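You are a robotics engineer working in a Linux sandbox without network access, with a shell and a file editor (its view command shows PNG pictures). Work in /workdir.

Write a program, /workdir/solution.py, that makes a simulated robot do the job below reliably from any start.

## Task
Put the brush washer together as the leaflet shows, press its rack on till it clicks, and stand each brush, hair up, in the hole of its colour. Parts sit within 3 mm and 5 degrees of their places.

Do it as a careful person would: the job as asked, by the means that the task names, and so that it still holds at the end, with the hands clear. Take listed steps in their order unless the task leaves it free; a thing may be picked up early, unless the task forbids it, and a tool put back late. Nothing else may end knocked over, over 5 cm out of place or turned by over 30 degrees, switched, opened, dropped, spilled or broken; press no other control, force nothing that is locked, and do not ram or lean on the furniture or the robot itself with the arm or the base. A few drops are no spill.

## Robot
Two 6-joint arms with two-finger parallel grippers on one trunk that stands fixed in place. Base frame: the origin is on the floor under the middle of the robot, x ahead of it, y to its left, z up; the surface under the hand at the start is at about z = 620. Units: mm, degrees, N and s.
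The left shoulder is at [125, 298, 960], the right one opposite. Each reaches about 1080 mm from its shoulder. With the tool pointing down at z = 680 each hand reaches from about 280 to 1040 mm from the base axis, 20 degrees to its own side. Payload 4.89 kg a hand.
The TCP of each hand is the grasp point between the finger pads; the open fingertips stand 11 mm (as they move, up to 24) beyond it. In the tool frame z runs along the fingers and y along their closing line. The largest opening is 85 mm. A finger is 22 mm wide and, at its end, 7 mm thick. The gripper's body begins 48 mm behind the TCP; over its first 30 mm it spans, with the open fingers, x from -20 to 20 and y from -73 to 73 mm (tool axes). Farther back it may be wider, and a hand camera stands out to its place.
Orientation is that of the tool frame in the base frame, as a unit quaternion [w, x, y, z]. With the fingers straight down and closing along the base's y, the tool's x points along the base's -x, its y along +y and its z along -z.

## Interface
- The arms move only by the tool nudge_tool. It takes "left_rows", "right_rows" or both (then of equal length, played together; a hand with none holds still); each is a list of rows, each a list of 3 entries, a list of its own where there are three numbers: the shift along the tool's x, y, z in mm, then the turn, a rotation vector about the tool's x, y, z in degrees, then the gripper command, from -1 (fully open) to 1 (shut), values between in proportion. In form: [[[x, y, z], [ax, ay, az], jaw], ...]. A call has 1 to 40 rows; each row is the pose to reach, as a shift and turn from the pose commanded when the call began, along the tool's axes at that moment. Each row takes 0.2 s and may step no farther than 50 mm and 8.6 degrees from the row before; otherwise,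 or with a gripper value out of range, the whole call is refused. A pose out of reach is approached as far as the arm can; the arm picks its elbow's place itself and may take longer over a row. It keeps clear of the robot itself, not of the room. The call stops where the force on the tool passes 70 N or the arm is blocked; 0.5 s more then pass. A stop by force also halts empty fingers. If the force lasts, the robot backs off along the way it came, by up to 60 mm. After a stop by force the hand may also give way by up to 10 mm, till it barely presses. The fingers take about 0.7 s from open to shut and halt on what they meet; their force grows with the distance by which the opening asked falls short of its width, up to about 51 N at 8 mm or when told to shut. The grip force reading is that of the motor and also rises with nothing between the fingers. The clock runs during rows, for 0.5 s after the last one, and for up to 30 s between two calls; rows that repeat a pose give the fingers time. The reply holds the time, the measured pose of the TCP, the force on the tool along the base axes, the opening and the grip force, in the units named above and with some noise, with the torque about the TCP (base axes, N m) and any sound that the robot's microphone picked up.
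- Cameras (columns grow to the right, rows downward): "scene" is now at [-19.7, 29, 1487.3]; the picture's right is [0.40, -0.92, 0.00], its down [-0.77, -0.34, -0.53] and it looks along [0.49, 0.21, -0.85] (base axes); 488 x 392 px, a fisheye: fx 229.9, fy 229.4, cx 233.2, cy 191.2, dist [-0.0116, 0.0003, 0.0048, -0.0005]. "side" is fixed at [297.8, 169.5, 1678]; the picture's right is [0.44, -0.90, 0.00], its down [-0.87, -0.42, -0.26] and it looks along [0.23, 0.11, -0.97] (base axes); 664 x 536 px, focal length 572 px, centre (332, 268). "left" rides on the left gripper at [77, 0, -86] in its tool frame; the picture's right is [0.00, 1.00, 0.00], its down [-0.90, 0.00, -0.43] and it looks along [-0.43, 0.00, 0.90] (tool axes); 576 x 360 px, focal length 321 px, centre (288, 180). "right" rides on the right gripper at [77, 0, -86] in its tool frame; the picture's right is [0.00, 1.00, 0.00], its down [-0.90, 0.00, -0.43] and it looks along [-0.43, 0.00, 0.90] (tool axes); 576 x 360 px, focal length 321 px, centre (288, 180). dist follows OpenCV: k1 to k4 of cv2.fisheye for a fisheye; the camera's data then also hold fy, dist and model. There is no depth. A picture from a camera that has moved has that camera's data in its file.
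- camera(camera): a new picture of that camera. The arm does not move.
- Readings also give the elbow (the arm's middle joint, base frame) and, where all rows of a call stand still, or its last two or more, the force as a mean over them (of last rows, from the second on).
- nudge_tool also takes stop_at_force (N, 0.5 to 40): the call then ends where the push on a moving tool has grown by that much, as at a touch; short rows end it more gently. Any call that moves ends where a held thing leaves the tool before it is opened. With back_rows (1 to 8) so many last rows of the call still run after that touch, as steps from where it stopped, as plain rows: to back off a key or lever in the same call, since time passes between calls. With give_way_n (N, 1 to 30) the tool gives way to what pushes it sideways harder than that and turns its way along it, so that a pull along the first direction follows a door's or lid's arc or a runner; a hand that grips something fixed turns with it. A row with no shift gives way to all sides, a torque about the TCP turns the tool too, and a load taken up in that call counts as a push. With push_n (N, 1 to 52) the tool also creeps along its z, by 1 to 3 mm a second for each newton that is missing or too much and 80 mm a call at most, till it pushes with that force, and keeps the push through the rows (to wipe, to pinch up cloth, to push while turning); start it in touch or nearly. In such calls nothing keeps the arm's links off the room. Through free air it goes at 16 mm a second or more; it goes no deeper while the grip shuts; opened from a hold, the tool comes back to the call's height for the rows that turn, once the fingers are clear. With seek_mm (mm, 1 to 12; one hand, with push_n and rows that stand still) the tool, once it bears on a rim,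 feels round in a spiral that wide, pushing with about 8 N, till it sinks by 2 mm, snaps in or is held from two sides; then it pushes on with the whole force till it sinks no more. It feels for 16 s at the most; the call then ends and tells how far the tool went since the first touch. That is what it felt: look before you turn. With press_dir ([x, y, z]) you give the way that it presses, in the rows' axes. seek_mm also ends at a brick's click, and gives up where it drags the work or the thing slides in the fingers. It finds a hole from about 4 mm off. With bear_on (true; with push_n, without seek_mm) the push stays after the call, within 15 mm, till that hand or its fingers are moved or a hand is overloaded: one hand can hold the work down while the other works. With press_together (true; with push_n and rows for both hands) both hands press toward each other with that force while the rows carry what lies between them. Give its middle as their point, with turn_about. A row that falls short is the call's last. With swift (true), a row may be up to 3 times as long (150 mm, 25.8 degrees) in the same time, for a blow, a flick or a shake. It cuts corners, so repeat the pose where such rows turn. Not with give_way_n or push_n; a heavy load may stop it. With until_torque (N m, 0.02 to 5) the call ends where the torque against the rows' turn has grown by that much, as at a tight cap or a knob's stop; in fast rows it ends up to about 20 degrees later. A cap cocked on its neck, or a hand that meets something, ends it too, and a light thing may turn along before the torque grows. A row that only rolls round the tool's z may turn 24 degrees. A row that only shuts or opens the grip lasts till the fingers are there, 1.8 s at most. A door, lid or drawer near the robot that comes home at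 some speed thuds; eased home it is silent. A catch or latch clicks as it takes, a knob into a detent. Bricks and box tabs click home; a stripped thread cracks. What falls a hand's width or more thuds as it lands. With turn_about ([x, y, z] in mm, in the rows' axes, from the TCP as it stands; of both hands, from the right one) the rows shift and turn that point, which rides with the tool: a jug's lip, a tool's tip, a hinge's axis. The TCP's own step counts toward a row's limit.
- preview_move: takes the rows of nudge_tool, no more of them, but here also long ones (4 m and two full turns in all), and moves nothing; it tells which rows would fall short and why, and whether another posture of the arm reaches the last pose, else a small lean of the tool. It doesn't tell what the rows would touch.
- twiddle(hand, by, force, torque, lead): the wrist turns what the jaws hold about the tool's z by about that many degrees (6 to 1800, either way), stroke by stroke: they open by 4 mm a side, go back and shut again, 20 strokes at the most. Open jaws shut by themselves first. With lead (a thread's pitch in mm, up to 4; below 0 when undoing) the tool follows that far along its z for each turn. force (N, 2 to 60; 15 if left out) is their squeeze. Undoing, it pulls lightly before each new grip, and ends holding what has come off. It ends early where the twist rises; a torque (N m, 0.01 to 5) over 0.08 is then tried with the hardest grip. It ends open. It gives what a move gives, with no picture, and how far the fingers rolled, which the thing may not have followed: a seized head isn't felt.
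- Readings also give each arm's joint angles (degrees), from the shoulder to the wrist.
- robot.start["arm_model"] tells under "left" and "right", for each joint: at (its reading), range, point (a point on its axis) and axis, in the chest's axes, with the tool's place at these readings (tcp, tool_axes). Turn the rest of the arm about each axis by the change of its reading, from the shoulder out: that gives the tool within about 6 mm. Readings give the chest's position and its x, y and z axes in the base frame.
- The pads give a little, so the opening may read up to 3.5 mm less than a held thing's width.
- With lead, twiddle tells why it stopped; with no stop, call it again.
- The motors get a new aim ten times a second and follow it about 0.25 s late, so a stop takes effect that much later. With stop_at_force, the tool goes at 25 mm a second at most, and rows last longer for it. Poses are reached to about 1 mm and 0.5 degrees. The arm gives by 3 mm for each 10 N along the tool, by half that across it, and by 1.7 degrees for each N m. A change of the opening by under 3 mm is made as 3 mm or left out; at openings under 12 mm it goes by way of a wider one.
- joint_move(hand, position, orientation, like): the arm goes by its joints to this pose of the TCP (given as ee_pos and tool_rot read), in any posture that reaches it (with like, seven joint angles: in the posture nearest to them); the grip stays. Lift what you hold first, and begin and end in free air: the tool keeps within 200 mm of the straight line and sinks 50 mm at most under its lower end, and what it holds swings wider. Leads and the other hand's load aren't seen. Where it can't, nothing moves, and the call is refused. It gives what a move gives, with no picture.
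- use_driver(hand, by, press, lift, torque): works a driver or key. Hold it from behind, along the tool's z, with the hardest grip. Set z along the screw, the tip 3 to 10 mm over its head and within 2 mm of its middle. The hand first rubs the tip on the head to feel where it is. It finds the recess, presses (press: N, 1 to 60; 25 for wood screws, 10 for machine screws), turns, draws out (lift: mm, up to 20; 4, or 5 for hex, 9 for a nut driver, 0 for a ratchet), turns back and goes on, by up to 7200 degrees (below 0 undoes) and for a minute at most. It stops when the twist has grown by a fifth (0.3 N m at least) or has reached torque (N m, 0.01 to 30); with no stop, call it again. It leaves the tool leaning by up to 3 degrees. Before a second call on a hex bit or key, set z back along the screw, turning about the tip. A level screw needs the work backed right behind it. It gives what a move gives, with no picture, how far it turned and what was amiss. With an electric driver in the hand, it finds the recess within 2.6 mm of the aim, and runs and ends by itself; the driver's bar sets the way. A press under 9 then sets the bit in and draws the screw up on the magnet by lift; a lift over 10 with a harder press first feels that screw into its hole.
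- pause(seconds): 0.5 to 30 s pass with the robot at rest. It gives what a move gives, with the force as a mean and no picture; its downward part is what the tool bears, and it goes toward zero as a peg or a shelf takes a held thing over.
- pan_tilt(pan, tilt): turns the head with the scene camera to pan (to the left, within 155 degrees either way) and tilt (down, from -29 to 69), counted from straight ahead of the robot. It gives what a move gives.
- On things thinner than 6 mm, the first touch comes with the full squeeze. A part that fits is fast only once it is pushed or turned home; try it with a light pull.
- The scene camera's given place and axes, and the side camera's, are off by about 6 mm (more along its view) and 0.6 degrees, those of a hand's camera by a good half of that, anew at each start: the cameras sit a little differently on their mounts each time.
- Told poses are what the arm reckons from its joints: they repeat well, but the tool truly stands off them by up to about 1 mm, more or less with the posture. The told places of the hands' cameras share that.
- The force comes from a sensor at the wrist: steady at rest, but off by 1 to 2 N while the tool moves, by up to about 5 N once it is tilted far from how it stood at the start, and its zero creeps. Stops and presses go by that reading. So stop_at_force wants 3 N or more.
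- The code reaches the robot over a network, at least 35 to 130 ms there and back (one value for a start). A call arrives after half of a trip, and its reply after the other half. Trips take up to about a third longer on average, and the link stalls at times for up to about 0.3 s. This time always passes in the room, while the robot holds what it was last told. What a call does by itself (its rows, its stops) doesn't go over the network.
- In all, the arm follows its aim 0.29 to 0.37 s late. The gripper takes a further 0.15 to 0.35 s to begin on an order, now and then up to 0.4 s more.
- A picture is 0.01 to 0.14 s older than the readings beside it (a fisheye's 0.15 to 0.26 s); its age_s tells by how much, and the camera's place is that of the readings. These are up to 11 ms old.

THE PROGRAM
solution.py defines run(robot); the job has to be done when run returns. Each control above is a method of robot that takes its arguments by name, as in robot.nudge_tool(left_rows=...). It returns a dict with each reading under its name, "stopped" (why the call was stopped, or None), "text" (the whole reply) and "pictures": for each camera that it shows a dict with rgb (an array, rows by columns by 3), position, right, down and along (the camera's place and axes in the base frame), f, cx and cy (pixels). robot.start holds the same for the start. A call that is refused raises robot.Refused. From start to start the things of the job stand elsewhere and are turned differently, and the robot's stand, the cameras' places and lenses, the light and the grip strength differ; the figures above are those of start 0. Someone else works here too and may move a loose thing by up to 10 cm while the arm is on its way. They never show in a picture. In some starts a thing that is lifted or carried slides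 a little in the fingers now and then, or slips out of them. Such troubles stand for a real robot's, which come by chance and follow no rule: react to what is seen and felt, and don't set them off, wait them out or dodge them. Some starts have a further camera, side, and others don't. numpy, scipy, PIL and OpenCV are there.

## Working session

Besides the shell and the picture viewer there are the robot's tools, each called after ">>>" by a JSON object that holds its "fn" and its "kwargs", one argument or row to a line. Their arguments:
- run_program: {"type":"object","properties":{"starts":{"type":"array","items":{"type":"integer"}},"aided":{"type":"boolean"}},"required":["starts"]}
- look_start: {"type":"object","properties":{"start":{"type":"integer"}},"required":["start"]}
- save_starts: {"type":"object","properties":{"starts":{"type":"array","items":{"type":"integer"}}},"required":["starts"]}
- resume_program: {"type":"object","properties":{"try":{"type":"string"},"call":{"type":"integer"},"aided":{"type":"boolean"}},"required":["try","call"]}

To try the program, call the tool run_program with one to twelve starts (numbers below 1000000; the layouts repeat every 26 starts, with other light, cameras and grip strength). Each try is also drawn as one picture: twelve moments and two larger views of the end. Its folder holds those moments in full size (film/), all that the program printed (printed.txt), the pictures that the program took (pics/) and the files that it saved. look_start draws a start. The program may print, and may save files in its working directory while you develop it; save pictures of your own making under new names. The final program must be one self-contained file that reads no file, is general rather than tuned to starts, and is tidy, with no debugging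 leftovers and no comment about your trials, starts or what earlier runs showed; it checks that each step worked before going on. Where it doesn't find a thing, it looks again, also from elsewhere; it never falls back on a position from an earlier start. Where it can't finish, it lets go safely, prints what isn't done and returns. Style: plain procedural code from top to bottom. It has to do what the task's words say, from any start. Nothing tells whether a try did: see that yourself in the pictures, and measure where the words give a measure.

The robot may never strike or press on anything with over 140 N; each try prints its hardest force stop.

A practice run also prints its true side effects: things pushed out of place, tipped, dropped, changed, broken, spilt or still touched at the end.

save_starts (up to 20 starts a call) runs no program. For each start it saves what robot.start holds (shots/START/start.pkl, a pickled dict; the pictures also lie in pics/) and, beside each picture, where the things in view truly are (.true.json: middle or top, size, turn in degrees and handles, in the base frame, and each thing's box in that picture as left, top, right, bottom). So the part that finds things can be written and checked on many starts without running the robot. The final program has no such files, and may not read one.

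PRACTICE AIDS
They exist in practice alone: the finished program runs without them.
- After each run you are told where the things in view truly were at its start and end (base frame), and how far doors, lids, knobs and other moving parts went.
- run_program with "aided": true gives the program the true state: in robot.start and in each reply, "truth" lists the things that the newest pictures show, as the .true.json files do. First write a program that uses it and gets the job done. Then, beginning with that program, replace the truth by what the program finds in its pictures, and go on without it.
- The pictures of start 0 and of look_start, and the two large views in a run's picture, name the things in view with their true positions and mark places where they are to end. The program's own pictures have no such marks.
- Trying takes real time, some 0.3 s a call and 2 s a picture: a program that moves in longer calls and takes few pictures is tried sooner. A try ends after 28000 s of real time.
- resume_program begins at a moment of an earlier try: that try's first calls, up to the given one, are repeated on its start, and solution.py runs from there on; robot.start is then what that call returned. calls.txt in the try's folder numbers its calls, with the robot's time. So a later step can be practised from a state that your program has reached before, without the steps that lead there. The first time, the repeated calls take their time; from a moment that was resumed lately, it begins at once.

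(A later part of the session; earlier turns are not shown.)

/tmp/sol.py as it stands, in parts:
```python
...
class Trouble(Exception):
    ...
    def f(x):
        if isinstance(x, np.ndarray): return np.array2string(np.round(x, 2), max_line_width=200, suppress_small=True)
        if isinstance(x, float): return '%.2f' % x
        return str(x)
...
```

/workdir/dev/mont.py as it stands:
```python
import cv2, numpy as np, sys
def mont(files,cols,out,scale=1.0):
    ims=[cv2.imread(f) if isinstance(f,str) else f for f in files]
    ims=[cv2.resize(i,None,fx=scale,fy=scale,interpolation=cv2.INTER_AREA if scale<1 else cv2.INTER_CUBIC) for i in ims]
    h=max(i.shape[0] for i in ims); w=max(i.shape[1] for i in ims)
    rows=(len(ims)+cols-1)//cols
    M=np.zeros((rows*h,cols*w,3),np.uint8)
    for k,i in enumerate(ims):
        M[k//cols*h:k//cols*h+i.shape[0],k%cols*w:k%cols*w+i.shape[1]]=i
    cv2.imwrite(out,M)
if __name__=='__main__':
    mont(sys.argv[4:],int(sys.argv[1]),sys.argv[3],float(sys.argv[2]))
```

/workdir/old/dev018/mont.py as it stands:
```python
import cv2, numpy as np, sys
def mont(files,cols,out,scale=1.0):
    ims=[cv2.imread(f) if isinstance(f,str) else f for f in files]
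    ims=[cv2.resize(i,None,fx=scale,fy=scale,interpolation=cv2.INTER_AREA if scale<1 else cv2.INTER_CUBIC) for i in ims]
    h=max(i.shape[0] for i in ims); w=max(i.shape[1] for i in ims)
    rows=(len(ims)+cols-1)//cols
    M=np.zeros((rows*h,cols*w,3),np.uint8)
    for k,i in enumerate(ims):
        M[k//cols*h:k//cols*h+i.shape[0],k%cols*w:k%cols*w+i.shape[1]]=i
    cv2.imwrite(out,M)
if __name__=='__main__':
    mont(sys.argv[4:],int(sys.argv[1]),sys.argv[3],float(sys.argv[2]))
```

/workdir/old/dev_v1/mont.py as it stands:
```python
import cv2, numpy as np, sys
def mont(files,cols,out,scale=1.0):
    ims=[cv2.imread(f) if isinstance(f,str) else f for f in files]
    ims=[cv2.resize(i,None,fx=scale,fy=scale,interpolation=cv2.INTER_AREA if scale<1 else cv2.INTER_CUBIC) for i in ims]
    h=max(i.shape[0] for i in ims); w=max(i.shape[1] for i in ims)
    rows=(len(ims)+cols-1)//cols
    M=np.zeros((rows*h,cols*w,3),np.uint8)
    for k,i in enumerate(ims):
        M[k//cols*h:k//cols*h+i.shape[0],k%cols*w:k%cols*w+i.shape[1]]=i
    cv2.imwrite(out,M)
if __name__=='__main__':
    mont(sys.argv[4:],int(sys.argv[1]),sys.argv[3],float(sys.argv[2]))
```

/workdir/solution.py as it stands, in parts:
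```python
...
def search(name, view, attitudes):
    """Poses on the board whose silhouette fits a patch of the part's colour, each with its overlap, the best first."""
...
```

>>> {"fn": "run_program", "kwargs": {
  "starts": [417,419,421,423,425,427,429,431,432,436,461,467]
}}

```text
start 417: the program ran to its end; ended at 1668 s after 600 calls; force stops 0; side effects: none; picture: runs/050_start417/film.png
truly, at the start (base frame, mm): long divider middle [718.0, 240.0, 672.0], turned 180.0 degrees; short divider middle [633.0, 240.0, 672.0], turned -90.0 degrees; scrub plate middle [663.0, 375.0, 670.0], turned -90.0 degrees; wiper comb middle [481.0, 226.0, 644.0], turned -27.0 degrees; flat wash brush middle [605.0, -271.0, 649.0], turned -90.0 degrees; stippling brush middle [605.0, -209.0, 649.0], turned -90.0 degrees; pointed brush middle [605.0, -331.0, 649.0], turned -90.0 degrees; brush rack middle [825.0, -344.0, 644.0], turned 46.0 degrees; brush basin middle [638.0, 0.0, 664.0], turned -90.0 degrees; washer parts board middle [638.0, 0.0, 635.0], turned -90.0 degrees; brush washer leaflet middle [939.0, 49.0, 753.0], turned -89.0 degrees
truly, at the end (base frame, mm): long divider middle [609.0, -2.0, 674.0], turned -90.0 degrees; short divider middle [608.0, -51.0, 674.0], turned -90.0 degrees; scrub plate middle [608.0, 54.0, 675.0], turned -90.0 degrees; wiper comb middle [609.0, 45.0, 702.0], turned -90.0 degrees; flat wash brush middle [721.0, 52.0, 740.0], turned -120.0 degrees; stippling brush middle [721.0, 0.0, 740.0], turned -34.0 degrees; pointed brush middle [720.0, -50.0, 740.0], turned -57.0 degrees; brush rack middle [721.0, 0.0, 667.0], turned -90.0 degrees
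truly, parts that move: top plan chest drawer slides from 0 (shut) to 613 (open) mm: 0 at the start, 0 to 0 on the way, 0 at the end; second plan chest drawer slides from 0 (shut) to 613 (open) mm: 0 at the start, 0 to 0 on the way, 0 at the end; third plan chest drawer slides from 0 (shut) to 613 (open) mm: 0 at the start, 0 to 0 on the way, 0 at the end
Trying again, since the scrub plate slipped out of the fingers.
Trying again, since the rack slipped out of the fingers.
Trying again, since the rack slipped out of the fingers.
Trying again, since the rack slipped out of the fingers.
The washer is assembled and the brushes stand in it.

start 419: the program ran to its end; ended at 1115 s after 442 calls; force stops 0; side effects: none; picture: runs/050_start419/film.png
truly, at the start (base frame, mm): long divider middle [668.0, 140.0, 672.0], turned -180.0 degrees; short divider middle [583.0, 140.0, 672.0], turned -90.0 degrees; scrub plate middle [655.0, 305.0, 670.0], turned 125.0 degrees; wiper comb middle [424.0, 101.0, 644.0], turned -9.0 degrees; flat wash brush middle [556.0, -371.0, 649.0], turned -90.0 degrees; stippling brush middle [555.0, -309.0, 649.0], turned -90.0 degrees; pointed brush middle [556.0, -431.0, 649.0], turned -90.0 degrees; brush rack middle [502.0, -491.0, 646.0], turned 172.0 degrees; brush basin middle [588.0, -100.0, 664.0], turned -90.0 degrees; washer parts board middle [588.0, -100.0, 635.0], turned -90.0 degrees
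truly, at the end (base frame, mm): long divider middle [558.0, -102.0, 674.0], turned -90.0 degrees; short divider middle [558.0, -151.0, 674.0], turned -90.0 degrees; scrub plate middle [558.0, -47.0, 675.0], turned -90.0 degrees; wiper comb middle [559.0, -55.0, 702.0], turned -90.0 degrees; flat wash brush middle [670.0, -48.0, 740.0], turned -78.0 degrees; stippling brush middle [670.0, -100.0, 740.0], turned -102.0 degrees; pointed brush middle [670.0, -152.0, 740.0], turned -79.0 degrees; brush rack middle [671.0, -100.0, 667.0], turned -90.0 degrees
truly, parts that move: top plan chest drawer slides from 0 (shut) to 613 (open) mm: 0 at the start, 0 to 0 on the way, 0 at the end; second plan chest drawer slides from 0 (shut) to 613 (open) mm: 0 at the start, 0 to 0 on the way, 0 at the end; third plan chest drawer slides from 0 (shut) to 613 (open) mm: 0 at the start, 0 to 0 on the way, 0 at the end
The washer is assembled and the brushes stand in it.

start 421: the program ran to its end; ended at 1101 s after 423 calls; force stops 0; side effects: none; picture: runs/050_start421/film.png
truly, at the start (base frame, mm): long divider middle [718.0, 140.0, 672.0], turned -180.0 degrees; short divider middle [633.0, 140.0, 672.0], turned -90.0 degrees; scrub plate middle [601.0, 276.0, 670.0], turned -99.0 degrees; wiper comb middle [527.0, 107.0, 644.0], turned -27.0 degrees; flat wash brush middle [606.0, -371.0, 649.0], turned -90.0 degrees; stippling brush middle [605.0, -309.0, 649.0], turned -90.0 degrees; pointed brush middle [606.0, -431.0, 649.0], turned -90.0 degrees; brush rack middle [777.0, -487.0, 646.0], turned 95.0 degrees; brush basin middle [638.0, -100.0, 664.0], turned -90.0 degrees; washer parts board middle [638.0, -100.0, 635.0], turned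 -90.0 degrees
truly, at the end (base frame, mm): long divider middle [608.0, -103.0, 674.0], turned -90.0 degrees; short divider middle [609.0, -151.0, 674.0], turned -90.0 degrees; scrub plate middle [608.0, -46.0, 675.0], turned -90.0 degrees; wiper comb middle [608.0, -55.0, 702.0], turned 90.0 degrees; flat wash brush middle [720.0, -48.0, 740.0], turned -78.0 degrees; stippling brush middle [719.0, -99.0, 740.0], turned -101.0 degrees; pointed brush middle [718.0, -152.0, 740.0], turned -79.0 degrees; brush rack middle [721.0, -100.0, 667.0], turned -90.0 degrees
truly, parts that move: top plan chest drawer slides from 0 (shut) to 613 (open) mm: 0 at the start, 0 to 0 on the way, 0 at the end; second plan chest drawer slides from 0 (shut) to 613 (open) mm: 0 at the start, 0 to 0 on the way, 0 at the end; third plan chest drawer slides from 0 (shut) to 613 (open) mm: 0 at the start, 0 to 0 on the way, 0 at the end
The washer is assembled and the brushes stand in it.

start 423: the program ran to its end; ended at 1148 s after 431 calls; force stops 0; side effects: none; picture: runs/050_start423/film.png
truly, at the start (base frame, mm): long divider middle [818.0, 340.0, 672.0], turned 180.0 degrees; short divider middle [733.0, 340.0, 672.0], turned -90.0 degrees; scrub plate middle [798.0, 518.0, 670.0], turned 6.0 degrees; wiper comb middle [618.0, 326.0, 644.0], turned -120.0 degrees; flat wash brush middle [705.0, -171.0, 649.0], turned -90.0 degrees; stippling brush middle [705.0, -109.0, 649.0], turned -90.0 degrees; pointed brush middle [705.0, -231.0, 649.0], turned -90.0 degrees; brush rack middle [940.0, -212.0, 643.0], turned 141.0 degrees; brush basin middle [738.0, 100.0, 664.0], turned -90.0 degrees; washer parts board middle [738.0, 100.0,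 635.0], turned -90.0 degrees
truly, at the end (base frame, mm): long divider middle [708.0, 97.0, 674.0], turned -90.0 degrees; short divider middle [708.0, 48.0, 674.0], turned -90.0 degrees; scrub plate middle [708.0, 154.0, 675.0], turned -90.0 degrees; wiper comb middle [709.0, 145.0, 702.0], turned -90.0 degrees; flat wash brush middle [820.0, 151.0, 740.0], turned -79.0 degrees; stippling brush middle [822.0, 99.0, 740.0], turned -100.0 degrees; pointed brush middle [821.0, 49.0, 740.0], turned -79.0 degrees; brush rack middle [821.0, 100.0, 667.0], turned -90.0 degrees
truly, parts that move: top plan chest drawer slides from 0 (shut) to 613 (open) mm: 0 at the start, 0 to 0 on the way, 0 at the end; second plan chest drawer slides from 0 (shut) to 613 (open) mm: 0 at the start, 0 to 0 on the way, 0 at the end; third plan chest drawer slides from 0 (shut) to 613 (open) mm: 0 at the start, 0 to 0 on the way, 0 at the end
The washer is assembled and the brushes stand in it.

start 425: the program ran to its end; ended at 1162 s after 459 calls; force stops 0; side effects: none; picture: runs/050_start425/film.png
truly, at the start (base frame, mm): long divider middle [718.0, 140.0, 672.0], turned -180.0 degrees; short divider middle [633.0, 140.0, 672.0], turned -90.0 degrees; scrub plate middle [601.0, 304.0, 670.0], turned 85.0 degrees; wiper comb middle [492.0, 34.0, 644.0], turned -179.0 degrees; flat wash brush middle [606.0, -371.0, 649.0], turned -90.0 degrees; stippling brush middle [605.0, -309.0, 649.0], turned -90.0 degrees; pointed brush middle [606.0, -431.0, 649.0], turned -90.0 degrees; brush rack middle [801.0, -456.0, 646.0], turned -127.0 degrees; brush basin middle [638.0, -100.0, 664.0], turned -90.0 degrees; washer parts board middle [638.0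, -100.0, 635.0], turned -90.0 degrees
truly, at the end (base frame, mm): long divider middle [608.0, -102.0, 674.0], turned -90.0 degrees; short divider middle [608.0, -152.0, 674.0], turned -90.0 degrees; scrub plate middle [608.0, -46.0, 675.0], turned -89.0 degrees; wiper comb middle [608.0, -55.0, 702.0], turned 90.0 degrees; flat wash brush middle [720.0, -48.0, 740.0], turned -79.0 degrees; stippling brush middle [721.0, -101.0, 740.0], turned -101.0 degrees; pointed brush middle [721.0, -151.0, 740.0], turned -79.0 degrees; brush rack middle [721.0, -100.0, 667.0], turned -90.0 degrees
truly, parts that move: top plan chest drawer slides from 0 (shut) to 613 (open) mm: 0 at the start, 0 to 0 on the way, 0 at the end; second plan chest drawer slides from 0 (shut) to 613 (open) mm: 0 at the start, 0 to 0 on the way, 0 at the end; third plan chest drawer slides from 0 (shut) to 613 (open) mm: 0 at the start, 0 to 0 on the way, 0 at the end
The washer is assembled and the brushes stand in it.

start 427: the program ran to its end; ended at 1502 s after 565 calls; force stops 0; side effects: none; picture: runs/050_start427/film.png
truly, at the start (base frame, mm): long divider middle [718.0, 140.0, 672.0], turned 180.0 degrees; short divider middle [633.0, 140.0, 672.0], turned -90.0 degrees; scrub plate middle [716.0, 318.0, 670.0], turned 20.0 degrees; wiper comb middle [494.0, 159.0, 644.0], turned -35.0 degrees; flat wash brush middle [606.0, -371.0, 649.0], turned -90.0 degrees; stippling brush middle [605.0, -309.0, 649.0], turned -90.0 degrees; pointed brush middle [606.0, -431.0, 649.0], turned -90.0 degrees; brush rack middle [827.0, -419.0, 644.0], turned -55.0 degrees; brush basin middle [638.0, -100.0, 664.0], turned -90.0 degrees; washer parts board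 middle [638.0, -100.0, 635.0], turned -90.0 degrees
truly, at the end (base frame, mm): long divider middle [608.0, -102.0, 674.0], turned -90.0 degrees; short divider middle [609.0, -151.0, 674.0], turned 90.0 degrees; scrub plate middle [608.0, -46.0, 675.0], turned -90.0 degrees; wiper comb middle [609.0, -55.0, 702.0], turned -90.0 degrees; flat wash brush middle [720.0, -48.0, 740.0], turned -78.0 degrees; stippling brush middle [719.0, -100.0, 740.0], turned -102.0 degrees; pointed brush middle [720.0, -152.0, 740.0], turned -79.0 degrees; brush rack middle [721.0, -100.0, 667.0], turned -90.0 degrees
truly, parts that move: top plan chest drawer slides from 0 (shut) to 613 (open) mm: 0 at the start, 0 to 0 on the way, 0 at the end; second plan chest drawer slides from 0 (shut) to 613 (open) mm: 0 at the start, 0 to 0 on the way, 0 at the end; third plan chest drawer slides from 0 (shut) to 613 (open) mm: 0 at the start, 0 to 0 on the way, 0 at the end; fourth plan chest drawer slides from 0 (shut) to 613 (open) mm: 0 at the start, 0 to 0 on the way, 0 at the end
Trying again, since the scrub plate slipped out of the fingers.
Trying again, since the rack slipped out of the fingers.
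The washer is assembled and the brushes stand in it.

start 429: the program ran to its end; ended at 1195 s after 420 calls; force stops 0; side effects: none; picture: runs/050_start429/film.png
truly, at the start (base frame, mm): long divider middle [818.0, 340.0, 672.0], turned 180.0 degrees; short divider middle [733.0, 340.0, 672.0], turned -90.0 degrees; scrub plate middle [771.0, 483.0, 670.0], turned -95.0 degrees; wiper comb middle [608.0, 382.0, 644.0], turned -124.0 degrees; flat wash brush middle [705.0, -171.0, 649.0], turned -90.0 degrees; stippling brush middle [705.0, -109.0, 649.0], turned -90.0 degrees; pointed brush middle [705.0, -231.0, 649.0], turned -90.0 degrees; brush rack middle [943.0, -214.0, 643.0], turned -53.0 degrees; brush basin middle [738.0, 100.0, 664.0], turned -90.0 degrees; washer parts board middle [738.0, 100.0, 635.0], turned -90.0 degrees
truly, at the end (base frame, mm): long divider middle [708.0, 97.0, 674.0], turned -90.0 degrees; short divider middle [708.0, 48.0, 674.0], turned 90.0 degrees; scrub plate middle [708.0, 153.0, 675.0], turned -90.0 degrees; wiper comb middle [709.0, 144.0, 702.0], turned -90.0 degrees; flat wash brush middle [820.0, 153.0, 740.0], turned -79.0 degrees; stippling brush middle [821.0, 101.0, 740.0], turned -102.0 degrees; pointed brush middle [820.0, 47.0, 740.0], turned -79.0 degrees; brush rack middle [821.0, 100.0, 667.0], turned -90.0 degrees
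truly, parts that move: top plan chest drawer slides from 0 (shut) to 613 (open) mm: 0 at the start, 0 to 0 on the way, 0 at the end; second plan chest drawer slides from 0 (shut) to 613 (open) mm: 0 at the start, 0 to 0 on the way, 0 at the end; third plan chest drawer slides from 0 (shut) to 613 (open) mm: 0 at the start, 0 to 0 on the way, 0 at the end
The washer is assembled and the brushes stand in it.

start 431: the program ran to its end; ended at 1385 s after 523 calls; force stops 0; side effects: none; picture: runs/050_start431/film.png
truly, at the start (base frame, mm): long divider middle [718.0, 440.0, 672.0], turned 180.0 degrees; short divider middle [633.0, 440.0, 672.0], turned -90.0 degrees; scrub plate middle [650.0, 606.0, 670.0], turned -129.0 degrees; wiper comb middle [515.0, 338.0, 644.0], turned -91.0 degrees; flat wash brush middle [605.0, -71.0, 649.0], turned -90.0 degrees; stippling brush middle [605.0, -9.0, 649.0], turned -90.0 degrees; pointed brush middle [605.0, -131.0, 649.0], turned -90.0 degrees; brush rack middle [609.0, -177.0, 646.0], turned -2.0 degrees; brush basin middle [638.0, 200.0, 664.0], turned -90.0 degrees; washer parts board middle [638.0, 200.0, 635.0], turned -90.0 degrees
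truly, at the end (base frame, mm): long divider middle [608.0, 197.0, 674.0], turned -90.0 degrees; short divider middle [609.0, 148.0, 674.0], turned -90.0 degrees; scrub plate middle [608.0, 254.0, 675.0], turned -90.0 degrees; wiper comb middle [608.0, 245.0, 702.0], turned -90.0 degrees; flat wash brush middle [721.0, 252.0, 740.0], turned -79.0 degrees; stippling brush middle [721.0, 200.0, 740.0], turned -100.0 degrees; pointed brush middle [719.0, 148.0, 740.0], turned -79.0 degrees; brush rack middle [722.0, 200.0, 667.0], turned -90.0 degrees
truly, parts that move: top plan chest drawer slides from 0 (shut) to 613 (open) mm: 0 at the start, 0 to 0 on the way, 0 at the end; second plan chest drawer slides from 0 (shut) to 613 (open) mm: 0 at the start, 0 to 0 on the way, 0 at the end; third plan chest drawer slides from 0 (shut) to 613 (open) mm: 0 at the start, 0 to 0 on the way, 0 at the end
Trying again, since the rack was not gripped.
The washer is assembled and the brushes stand in it.

start 432: the program ran to its end; ended at 1356 s after 479 calls; force stops 0; side effects: none; picture: runs/050_start432/film.png
truly, at the start (base frame, mm): long divider middle [301.0, 714.0, 672.0], turned -135.0 degrees; short divider middle [241.0, 653.0, 672.0], turned -45.0 degrees; scrub plate middle [167.0, 770.0, 670.0], turned -45.0 degrees; wiper comb middle [78.0, 785.0, 640.0], turned 132.0 degrees; flat wash brush middle [583.0, 273.0, 649.0], turned -45.0 degrees; stippling brush middle [540.0, 317.0, 649.0], turned -45.0 degrees; pointed brush middle [626.0, 231.0, 649.0], turned -45.0 degrees; brush rack middle [755.0, 254.0, 646.0], turned 22.0 degrees
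truly, at the end (base frame, mm): long divider middle [394.0, 465.0, 674.0], turned -45.0 degrees; short divider middle [430.0, 430.0, 674.0], turned 135.0 degrees; scrub plate middle [354.0, 505.0, 675.0], turned -45.0 degrees; wiper comb middle [362.0, 498.0, 702.0], turned 135.0 degrees; flat wash brush middle [436.0, 583.0, 740.0], turned 57.0 degrees; stippling brush middle [473.0, 546.0, 740.0], turned -56.0 degrees; pointed brush middle [509.0, 508.0, 740.0], turned -33.0 degrees; brush rack middle [473.0, 546.0, 667.0], turned -45.0 degrees; dryer switch middle [565.0, -733.0, 798.0], slid to 0.0 (shut 0.0, open 12.0); hair dryer middle [548.0, -773.0, 778.0], turned -135.0 degrees
truly, parts that move: top plan chest drawer slides from 0 (shut) to 613 (open) mm: 0 at the start, 0 to 0 on the way, 0 at the end; second plan chest drawer slides from 0 (shut) to 613 (open) mm: 0 at the start, 0 to 0 on the way, 0 at the end; third plan chest drawer slides from 0 (shut) to 613 (open) mm: 0 at the start, 0 to 0 on the way, 0 at the end; dryer switch slides from 0 (shut) to 12 (open) mm: 0 at the start, 0 to 0 on the way, 0 at the end
Trying again, since the rack could not be lifted: stopped in row 2 (left hand): the force on the tool changed by as much as was asked; the commanded pose now lies on the row's line, as far along as the tool got.
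The washer is assembled and the brushes stand in it.

start 436: the program ran to its end; ended at 1126 s after 438 calls; force stops 0; side effects: none; picture: runs/050_start436/film.png
truly, at the start (base frame, mm): long divider middle [718.0, 240.0, 672.0], turned 180.0 degrees; short divider middle [633.0, 240.0, 672.0], turned -90.0 degrees; scrub plate middle [623.0, 385.0, 670.0], turned -157.0 degrees; wiper comb middle [574.0, 155.0, 644.0], turned -96.0 degrees; flat wash brush middle [605.0, -271.0, 649.0], turned -90.0 degrees; stippling brush middle [605.0, -209.0, 649.0], turned -90.0 degrees; pointed brush middle [605.0, -331.0, 649.0], turned -90.0 degrees; brush rack middle [789.0, -339.0, 646.0], turned -148.0 degrees; brush basin middle [638.0, 0.0, 664.0], turned -90.0 degrees; washer parts board middle [638.0, 0.0, 635.0], turned -90.0 degrees
truly, at the end (base frame, mm): long divider middle [609.0, -3.0, 674.0], turned -90.0 degrees; short divider middle [608.0, -51.0, 674.0], turned -90.0 degrees; scrub plate middle [608.0, 54.0, 675.0], turned -90.0 degrees; wiper comb middle [608.0, 45.0, 702.0], turned -90.0 degrees; flat wash brush middle [720.0, 52.0, 740.0], turned -79.0 degrees; stippling brush middle [719.0, 0.0, 740.0], turned -102.0 degrees; pointed brush middle [720.0, -53.0, 740.0], turned -79.0 degrees; brush rack middle [721.0, 0.0, 667.0], turned -90.0 degrees
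truly, parts that move: top plan chest drawer slides from 0 (shut) to 613 (open) mm: 0 at the start, 0 to 0 on the way, 0 at the end; second plan chest drawer slides from 0 (shut) to 613 (open) mm: 0 at the start, 0 to 0 on the way, 0 at the end; third plan chest drawer slides from 0 (shut) to 613 (open) mm: 0 at the start, 0 to 0 on the way, 0 at the end
The washer is assembled and the brushes stand in it.

start 461: the program ran to its end; ended at 1449 s after 333 calls; force stops 0; side effects: none; picture: runs/050_start461/film.png
truly, at the start (base frame, mm): long divider middle [301.0, 714.0, 672.0], turned -135.0 degrees; short divider middle [241.0, 653.0, 672.0], turned -45.0 degrees; scrub plate middle [68.0, 710.0, 670.0], turned -53.0 degrees; wiper comb middle [228.0, 479.0, 644.0], turned 46.0 degrees; flat wash brush middle [583.0, 273.0, 649.0], turned -45.0 degrees; stippling brush middle [540.0, 317.0, 649.0], turned -45.0 degrees; pointed brush middle [626.0, 231.0, 649.0], turned -45.0 degrees; brush rack middle [785.0, 381.0, 643.0], turned -27.0 degrees
truly, at the end (base frame, mm): long divider middle [396.0, 464.0, 674.0], turned -45.0 degrees; short divider middle [430.0, 429.0, 674.0], turned 135.0 degrees; scrub plate middle [355.0, 504.0, 675.0], turned -45.0 degrees; wiper comb middle [152.0, 472.0, 628.0], turned -135.0 degrees; flat wash brush middle [583.0, 273.0, 649.0], turned -45.0 degrees; stippling brush middle [540.0, 317.0, 649.0], turned -45.0 degrees; pointed brush middle [626.0, 231.0, 649.0], turned -45.0 degrees; brush rack middle [785.0, 382.0, 643.0], turned -27.0 degrees; dryer switch middle [565.0, -733.0, 798.0], slid to 0.0 (shut 0.0, open 12.0); hair dryer middle [548.0, -773.0, 778.0], turned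 -135.0 degrees
truly, parts that move: top plan chest drawer slides from 0 (shut) to 613 (open) mm: 0 at the start, 0 to 0 on the way, 0 at the end; second plan chest drawer slides from 0 (shut) to 613 (open) mm: 0 at the start, 0 to 0 on the way, 0 at the end; third plan chest drawer slides from 0 (shut) to 613 (open) mm: 0 at the start, 0 to 0 on the way, 0 at the end; dryer switch slides from 0 (shut) to 12 (open) mm: 0 at the start, 0 to 0 on the way, 0 at the end
Trying again, since there was no way to pick up the comb.
Trying again, since there was no way to pick up the comb.
Trying again, since there was no way to pick up the comb.
Trying again, since there was no way to pick up the comb.
Trying again, since there was no way to pick up the comb.
Trying again, since there was no way to pick up the comb.
Trying again, since there was no way to pick up the comb.
Trying again, since there was no way to pick up the comb.
Trying again, since there was no way to pick up the comb.
Trying again, since there was no way to pick up the comb.
Stopping, since the comb could not be put in its place.
Not in place: comb, rack, red brush, yellow brush, green brush.

start 467: the program ran to its end; ended at 1349 s after 507 calls; force stops 0; side effects: none; picture: runs/050_start467/film.png
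truly, at the start (base frame, mm): long divider middle [668.0, 240.0, 672.0], turned 180.0 degrees; short divider middle [583.0, 240.0, 672.0], turned -90.0 degrees; scrub plate middle [624.0, 385.0, 670.0], turned 96.0 degrees; wiper comb middle [452.0, 282.0, 635.0], turned 180.0 degrees; flat wash brush middle [555.0, -271.0, 649.0], turned -90.0 degrees; stippling brush middle [555.0, -209.0, 649.0], turned -90.0 degrees; pointed brush middle [555.0, -331.0, 649.0], turned -90.0 degrees; brush rack middle [734.0, -287.0, 646.0], turned 136.0 degrees; brush basin middle [588.0, 0.0, 664.0], turned -90.0 degrees; washer parts board middle [588.0, 0.0, 635.0], turned -90.0 degrees
truly, at the end (base frame, mm): long divider middle [559.0, -4.0, 674.0], turned -91.0 degrees; short divider middle [559.0, -53.0, 674.0], turned -90.0 degrees; scrub plate middle [559.0, 53.0, 675.0], turned -90.0 degrees; wiper comb middle [560.0, 44.0, 702.0], turned -90.0 degrees; flat wash brush middle [671.0, 51.0, 740.0], turned -79.0 degrees; stippling brush middle [673.0, -3.0, 740.0], turned -102.0 degrees; pointed brush middle [671.0, -54.0, 740.0], turned -79.0 degrees; brush rack middle [672.0, -2.0, 667.0], turned -90.0 degrees
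truly, parts that move: top plan chest drawer slides from 0 (shut) to 613 (open) mm: 0 at the start, 0 to 0 on the way, 0 at the end; second plan chest drawer slides from 0 (shut) to 613 (open) mm: 0 at the start, 0 to 0 on the way, 0 at the end; third plan chest drawer slides from 0 (shut) to 613 (open) mm: 0 at the start, 0 to 0 on the way, 0 at the end
Trying again, since the short divider slipped out of the fingers.
The washer is assembled and the brushes stand in it.
```

```bash
cd /workdir && cmp solution.py old/final_v3.py; cd runs/050_start461 && python3 - <<'E'
import glob,re,cv2,sys
sys.path.insert(0,'/workdir/dev')
from mont import mont
fs=sorted(glob.glob('pics/*.png'),key=lambda f:int(re.search(r'(\d+)_',f)[1]))
calls=[l.split() for l in open('calls.txt') if 'camera' in l]
fs=[f for f in fs if not f.startswith('pics/000')]
m={int(c[0]):f for c,f in zip(calls,fs)}
sel=[c for c in m if 150<=c<=270]
ims=[]
for c in sel:
    im=cv2.rotate(cv2.imread(m[c]),1); cv2.putText(im,'%d %s'%(c,m[c][5:-4]),(5,350),0,1,(0,255,255),2); ims.append(im)
print(len(ims)); mont(ims[:24],4,'/tmp/a.png',.8)
E
sed -n 160,240p calls.txt | tr '\n' ';'; for r in 045_start409 042_start383 042_start357 035_start357; do echo; echo $r; grep -E "push|pick comb|TROUBLE|goal comb|inspect comb" ../$r/log.txt | cut -c1-170 | head -20; done
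```

```text
21
160 491.2 s camera;161 491.3 s camera;162 492.4 s nudge_tool;163 494.5 s nudge_tool;164 495.6 s pause;165 495.7 s camera;166 495.8 s camera;167 497.5 s nudge_tool;168 501.4 s nudge_tool;169 504.5 s nudge_tool;170 508.5 s nudge_tool;171 509.4 s nudge_tool;172 511.1 s nudge_tool;173 513.2 s nudge_tool;174 514.3 s pause;175 514.3 s camera;176 514.5 s camera;177 519.1 s nudge_tool;178 521.8 s nudge_tool;179 522.9 s pause;180 522.9 s camera;181 528.6 s nudge_tool;182 533.0 s nudge_tool;183 534.0 s pause;184 534.1 s camera;185 572.8 s nudge_tool;186 574.6 s nudge_tool;187 576.3 s nudge_tool;188 584.9 s nudge_tool;189 593.2 s nudge_tool;190 594.9 s nudge_tool;191 598.4 s nudge_tool;192 603.7 s nudge_tool;193 604.8 s nudge_tool;194 607.9 s nudge_tool;195 613.3 s nudge_tool;196 615.4 s nudge_tool;197 616.5 s pause;198 616.5 s camera;199 625.3 s nudge_tool;200 630.2 s nudge_tool;201 631.2 s pause;202 631.3 s camera;203 666.2 s nudge_tool;204 668.5 s nudge_tool;205 677.2 s nudge_tool;206 681.0 s nudge_tool;207 684.5 s nudge_tool;208 689.8 s nudge_tool;209 690.9 s nudge_tool;210 694.2 s nudge_tool;211 703.0 s nudge_tool;212 704.1 s nudge_tool;213 706.6 s nudge_tool;214 707.7 s pause;215 707.7 s camera;216 710.5 s nudge_tool;217 711.5 s pause;218 711.6 s camera;219 743.9 s nudge_tool;220 746.7 s nudge_tool;221 750.2 s nudge_tool;222 755.5 s nudge_tool;223 756.6 s nudge_tool;224 758.3 s nudge_tool;225 763.5 s nudge_tool;226 765.8 s nudge_tool;227 766.9 s pause;228 767.0 s camera;229 786.0 s nudge_tool;230 787.1 s pause;231 787.1 s camera;232 821.0 s nudge_tool;233 822.1 s pause;234 822.1 s camera;235 830.9 s nudge_tool;236 837.0 s nudge_tool;237 838.0 s pause;238 838.1 s camera;239 876.7 s nudge_tool;240 885.2 s nudge_tool;
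045_start409
 545.4 c190 inspect comb 1 0.93 [-137.78  126.35   -0.46    0.63   -0.14  -88.91]
 551.2 c193 inspect comb 2 0.94 [-137.45  125.72    0.22    0.44   -0.4   -88.82]
 551.2 c193 bare push right 14.44 [6.9, 8.7, 10.1, 12.2, 13.1, 13.9, 14.1, 14.6, 14.8, 15.4, 16.2, 17.5]
 551.2 c193 push right comb [-137.59   29.65    8.02   24.69  -17.31   19.48] [-60.17  60.04   0.  ]
 611.4 c203 inspect comb 1 0.95 [-138.28  213.29   -0.63    0.17    0.41  -89.28]
 614.2 c206 inspect comb 2 0.93 [-138.43  213.19   -0.58   -0.2     0.61  -89.28]
 614.2 c206 pick comb left 10.97 [-51.97   0.    25.33 160.38   0.    81.72] 26
 652.9 c218 goal comb 0 0 0.90 1
 969.0 c324 nudge left 10 {'push_n': 15, 'press_dir': [0.0067680269760507505, -0.005851481631570784, 0.9999599761858304]} off 0.40 0.10 [-2.1 -0.8 14.5] 0.00 [-35.  27. 1
 971.7 c325 nudge left 10 {'push_n': 30, 'press_dir': [0.0059925392885857125, -0.0040030162447752555, 0.9999740323297497]} off 1.20 0.10 [-4.8 -2.1 28.5] 0.00 [-35.  27. 

042_start383
 594.7 c227 TROUBLE the scrub plate found no way in
 621.2 c239 TROUBLE the scrub plate could not be made out in the hand
 645.4 c250 TROUBLE the scrub plate could not be made out in the hand
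 856.4 c332 inspect comb 1 0.93 [-137.14  126.88   -0.37    0.92    0.36   90.51]
 870.2 c336 inspect comb 2 0.96 [-136.72  126.56    0.09    0.34    0.14   90.72]
 870.2 c336 bare push right 15.33 [6.7, 9.0, 11.1, 12.9, 13.8, 13.8, 14.1, 15.0, 15.0, 15.6, 16.3, 17.7]
 870.2 c336 push right comb [-136.64   27.65    7.75   24.68  -17.32   19.43] [-60.23  59.98   0.  ]
 942.6 c348 inspect comb 1 0.94 [-138.83  210.73   -1.14    0.77    0.13   91.12]
 945.5 c351 inspect comb 2 0.95 [-138.64  210.44   -0.91    0.71    0.15   91.13]
 945.5 c351 pick comb left 17.53 [  58.63    0.     29.24   -0.   -126.     -0.  ] 26
 987.4 c363 goal comb 1 8.16 [-37.99 332.5   82.9  110.4  -29.58 110.4 ]
1025.1 c377 inspect comb 1 0.96 [-38.51 334.16  82.6  109.97 -29.81 110.6 ]
1034.3 c380 inspect comb 2 0.93 [-38.17 334.37  83.33 110.05 -29.98 110.11]
1034.3 c380 pick comb left 5.59 [   9.53    0.     22.53   -0.   -135.     -0.  ] 26
1056.6 c389 goal comb 0 0.80 0
1061.7 c390 TROUBLE the comb slipped out of the fingers
1073.0 c397 inspect comb 1 0.98 [-30.56 365.93  11.21  93.61 -55.7  -43.67]
1094.4 c402 inspect comb 2 0.97 [-30.28 366.21  12.    93.81 -56.09 -42.8 ]
1094.4 c402 pick comb left 24.66 [-11.1   21.66  15.    82.67  42.12  42.12] 39
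1133.9 c415 goal comb 1 8.06 [-40.  325.   82.9  -0.   90.   -0. ]

042_start357
 401.3 c137 TROUBLE the short divider slipped out of the fingers
 487.6 c159 TROUBLE the short divider was not gripped
 630.0 c206 TROUBLE there was no free place for the short divider
 636.0 c207 TROUBLE there was no free place for the short divider
 636.0 c208 TROUBLE there was no free place for the short divider
 642.6 c210 TROUBLE there was no free place for the short divider
 647.0 c211 TROUBLE there was no free place for the short divider
 647.0 c212 TROUBLE there was no free place for the short divider
 653.6 c214 TROUBLE there was no free place for the short divider
 657.9 c215 TROUBLE there was no free place for the short divider

035_start357
 532.7 c185 inspect comb 1 0.94 [-136.58  125.93   -1.23    0.06   -0.49   90.99]
 540.2 c188 inspect comb 2 0.92 [-136.49  125.44   -1.08   -0.16   -0.54   91.06]
 540.2 c188 bare push right 16.98 [8.0, 9.2, 9.5, 10.5, 10.9, 11.1, 11.8, 11.9, 14.7, 16.3, 17.0, 17.5]
 630.1 c206 push left comb [-136.6   221.72    2.53   -0.04   49.76   85.01] [ 60.01 -60.2    0.  ]
 701.7 c217 inspect comb 1 0.95 [-138.33   47.3     1.05   -0.1     0.08   91.12]
 716.6 c222 inspect comb 2 0.87 [-138.26   48.08   -0.1     0.07    0.02   91.13]
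 716.6 c222 push left comb [-138.25  142.28   -1.24  -77.58  -65.2   138.96] [ 60.01 -60.2    0.  ]
 786.2 c231 inspect comb 1 0.62 [-131.8   -25.35   80.88   72.19   67.28  -76.91]
 820.1 c236 inspect comb 2 0.56 [-100.02   18.58   86.59  -41.75   -7.74  -80.81]
 847.9 c242 inspect comb 1 0.98 [-131.26   39.93    0.6     0.73   -0.33  -93.72]
 862.8 c247 inspect comb 2 0.94 [-132.     39.28   -0.65    0.64   -0.39  -93.73]
 862.8 c247 push left comb [-132.17  136.09   -2.07  -77.58  -65.2   138.96] [ 60.01 -60.2    0.  ]
 923.3 c255 inspect comb 1 0.32 [-171.34  -45.04   31.39 -149.55   35.56  -14.84]
 958.0 c261 inspect comb 1 0.97 [-125.56   33.47   -0.48    0.12   -0.46   81.1 ]
 981.0 c265 inspect comb 2 0.96 [-125.44   32.05    1.51   -0.17   -0.     81.21]
 981.0 c265 push left comb [-125.46  116.72    0.26  -77.58  -65.2   138.96] [ 60.01 -60.2    0.  ]
1059.8 c274 inspect comb 1 0.36 [-84.28 -37.94   2.3   32.25   8.9   12.05]
1138.7 c286 inspect comb 1 0.93 [-115.48   29.74   -1.65    0.51   -1.13  -95.01]
1155.5 c290 inspect comb 2 0.87 [-115.32   29.61    0.26    0.66   -0.55  -94.99]
1250.4 c306 inspect comb 1 0.98 [-115.72   31.29   -2.44    2.06    0.42  -95.04]
```

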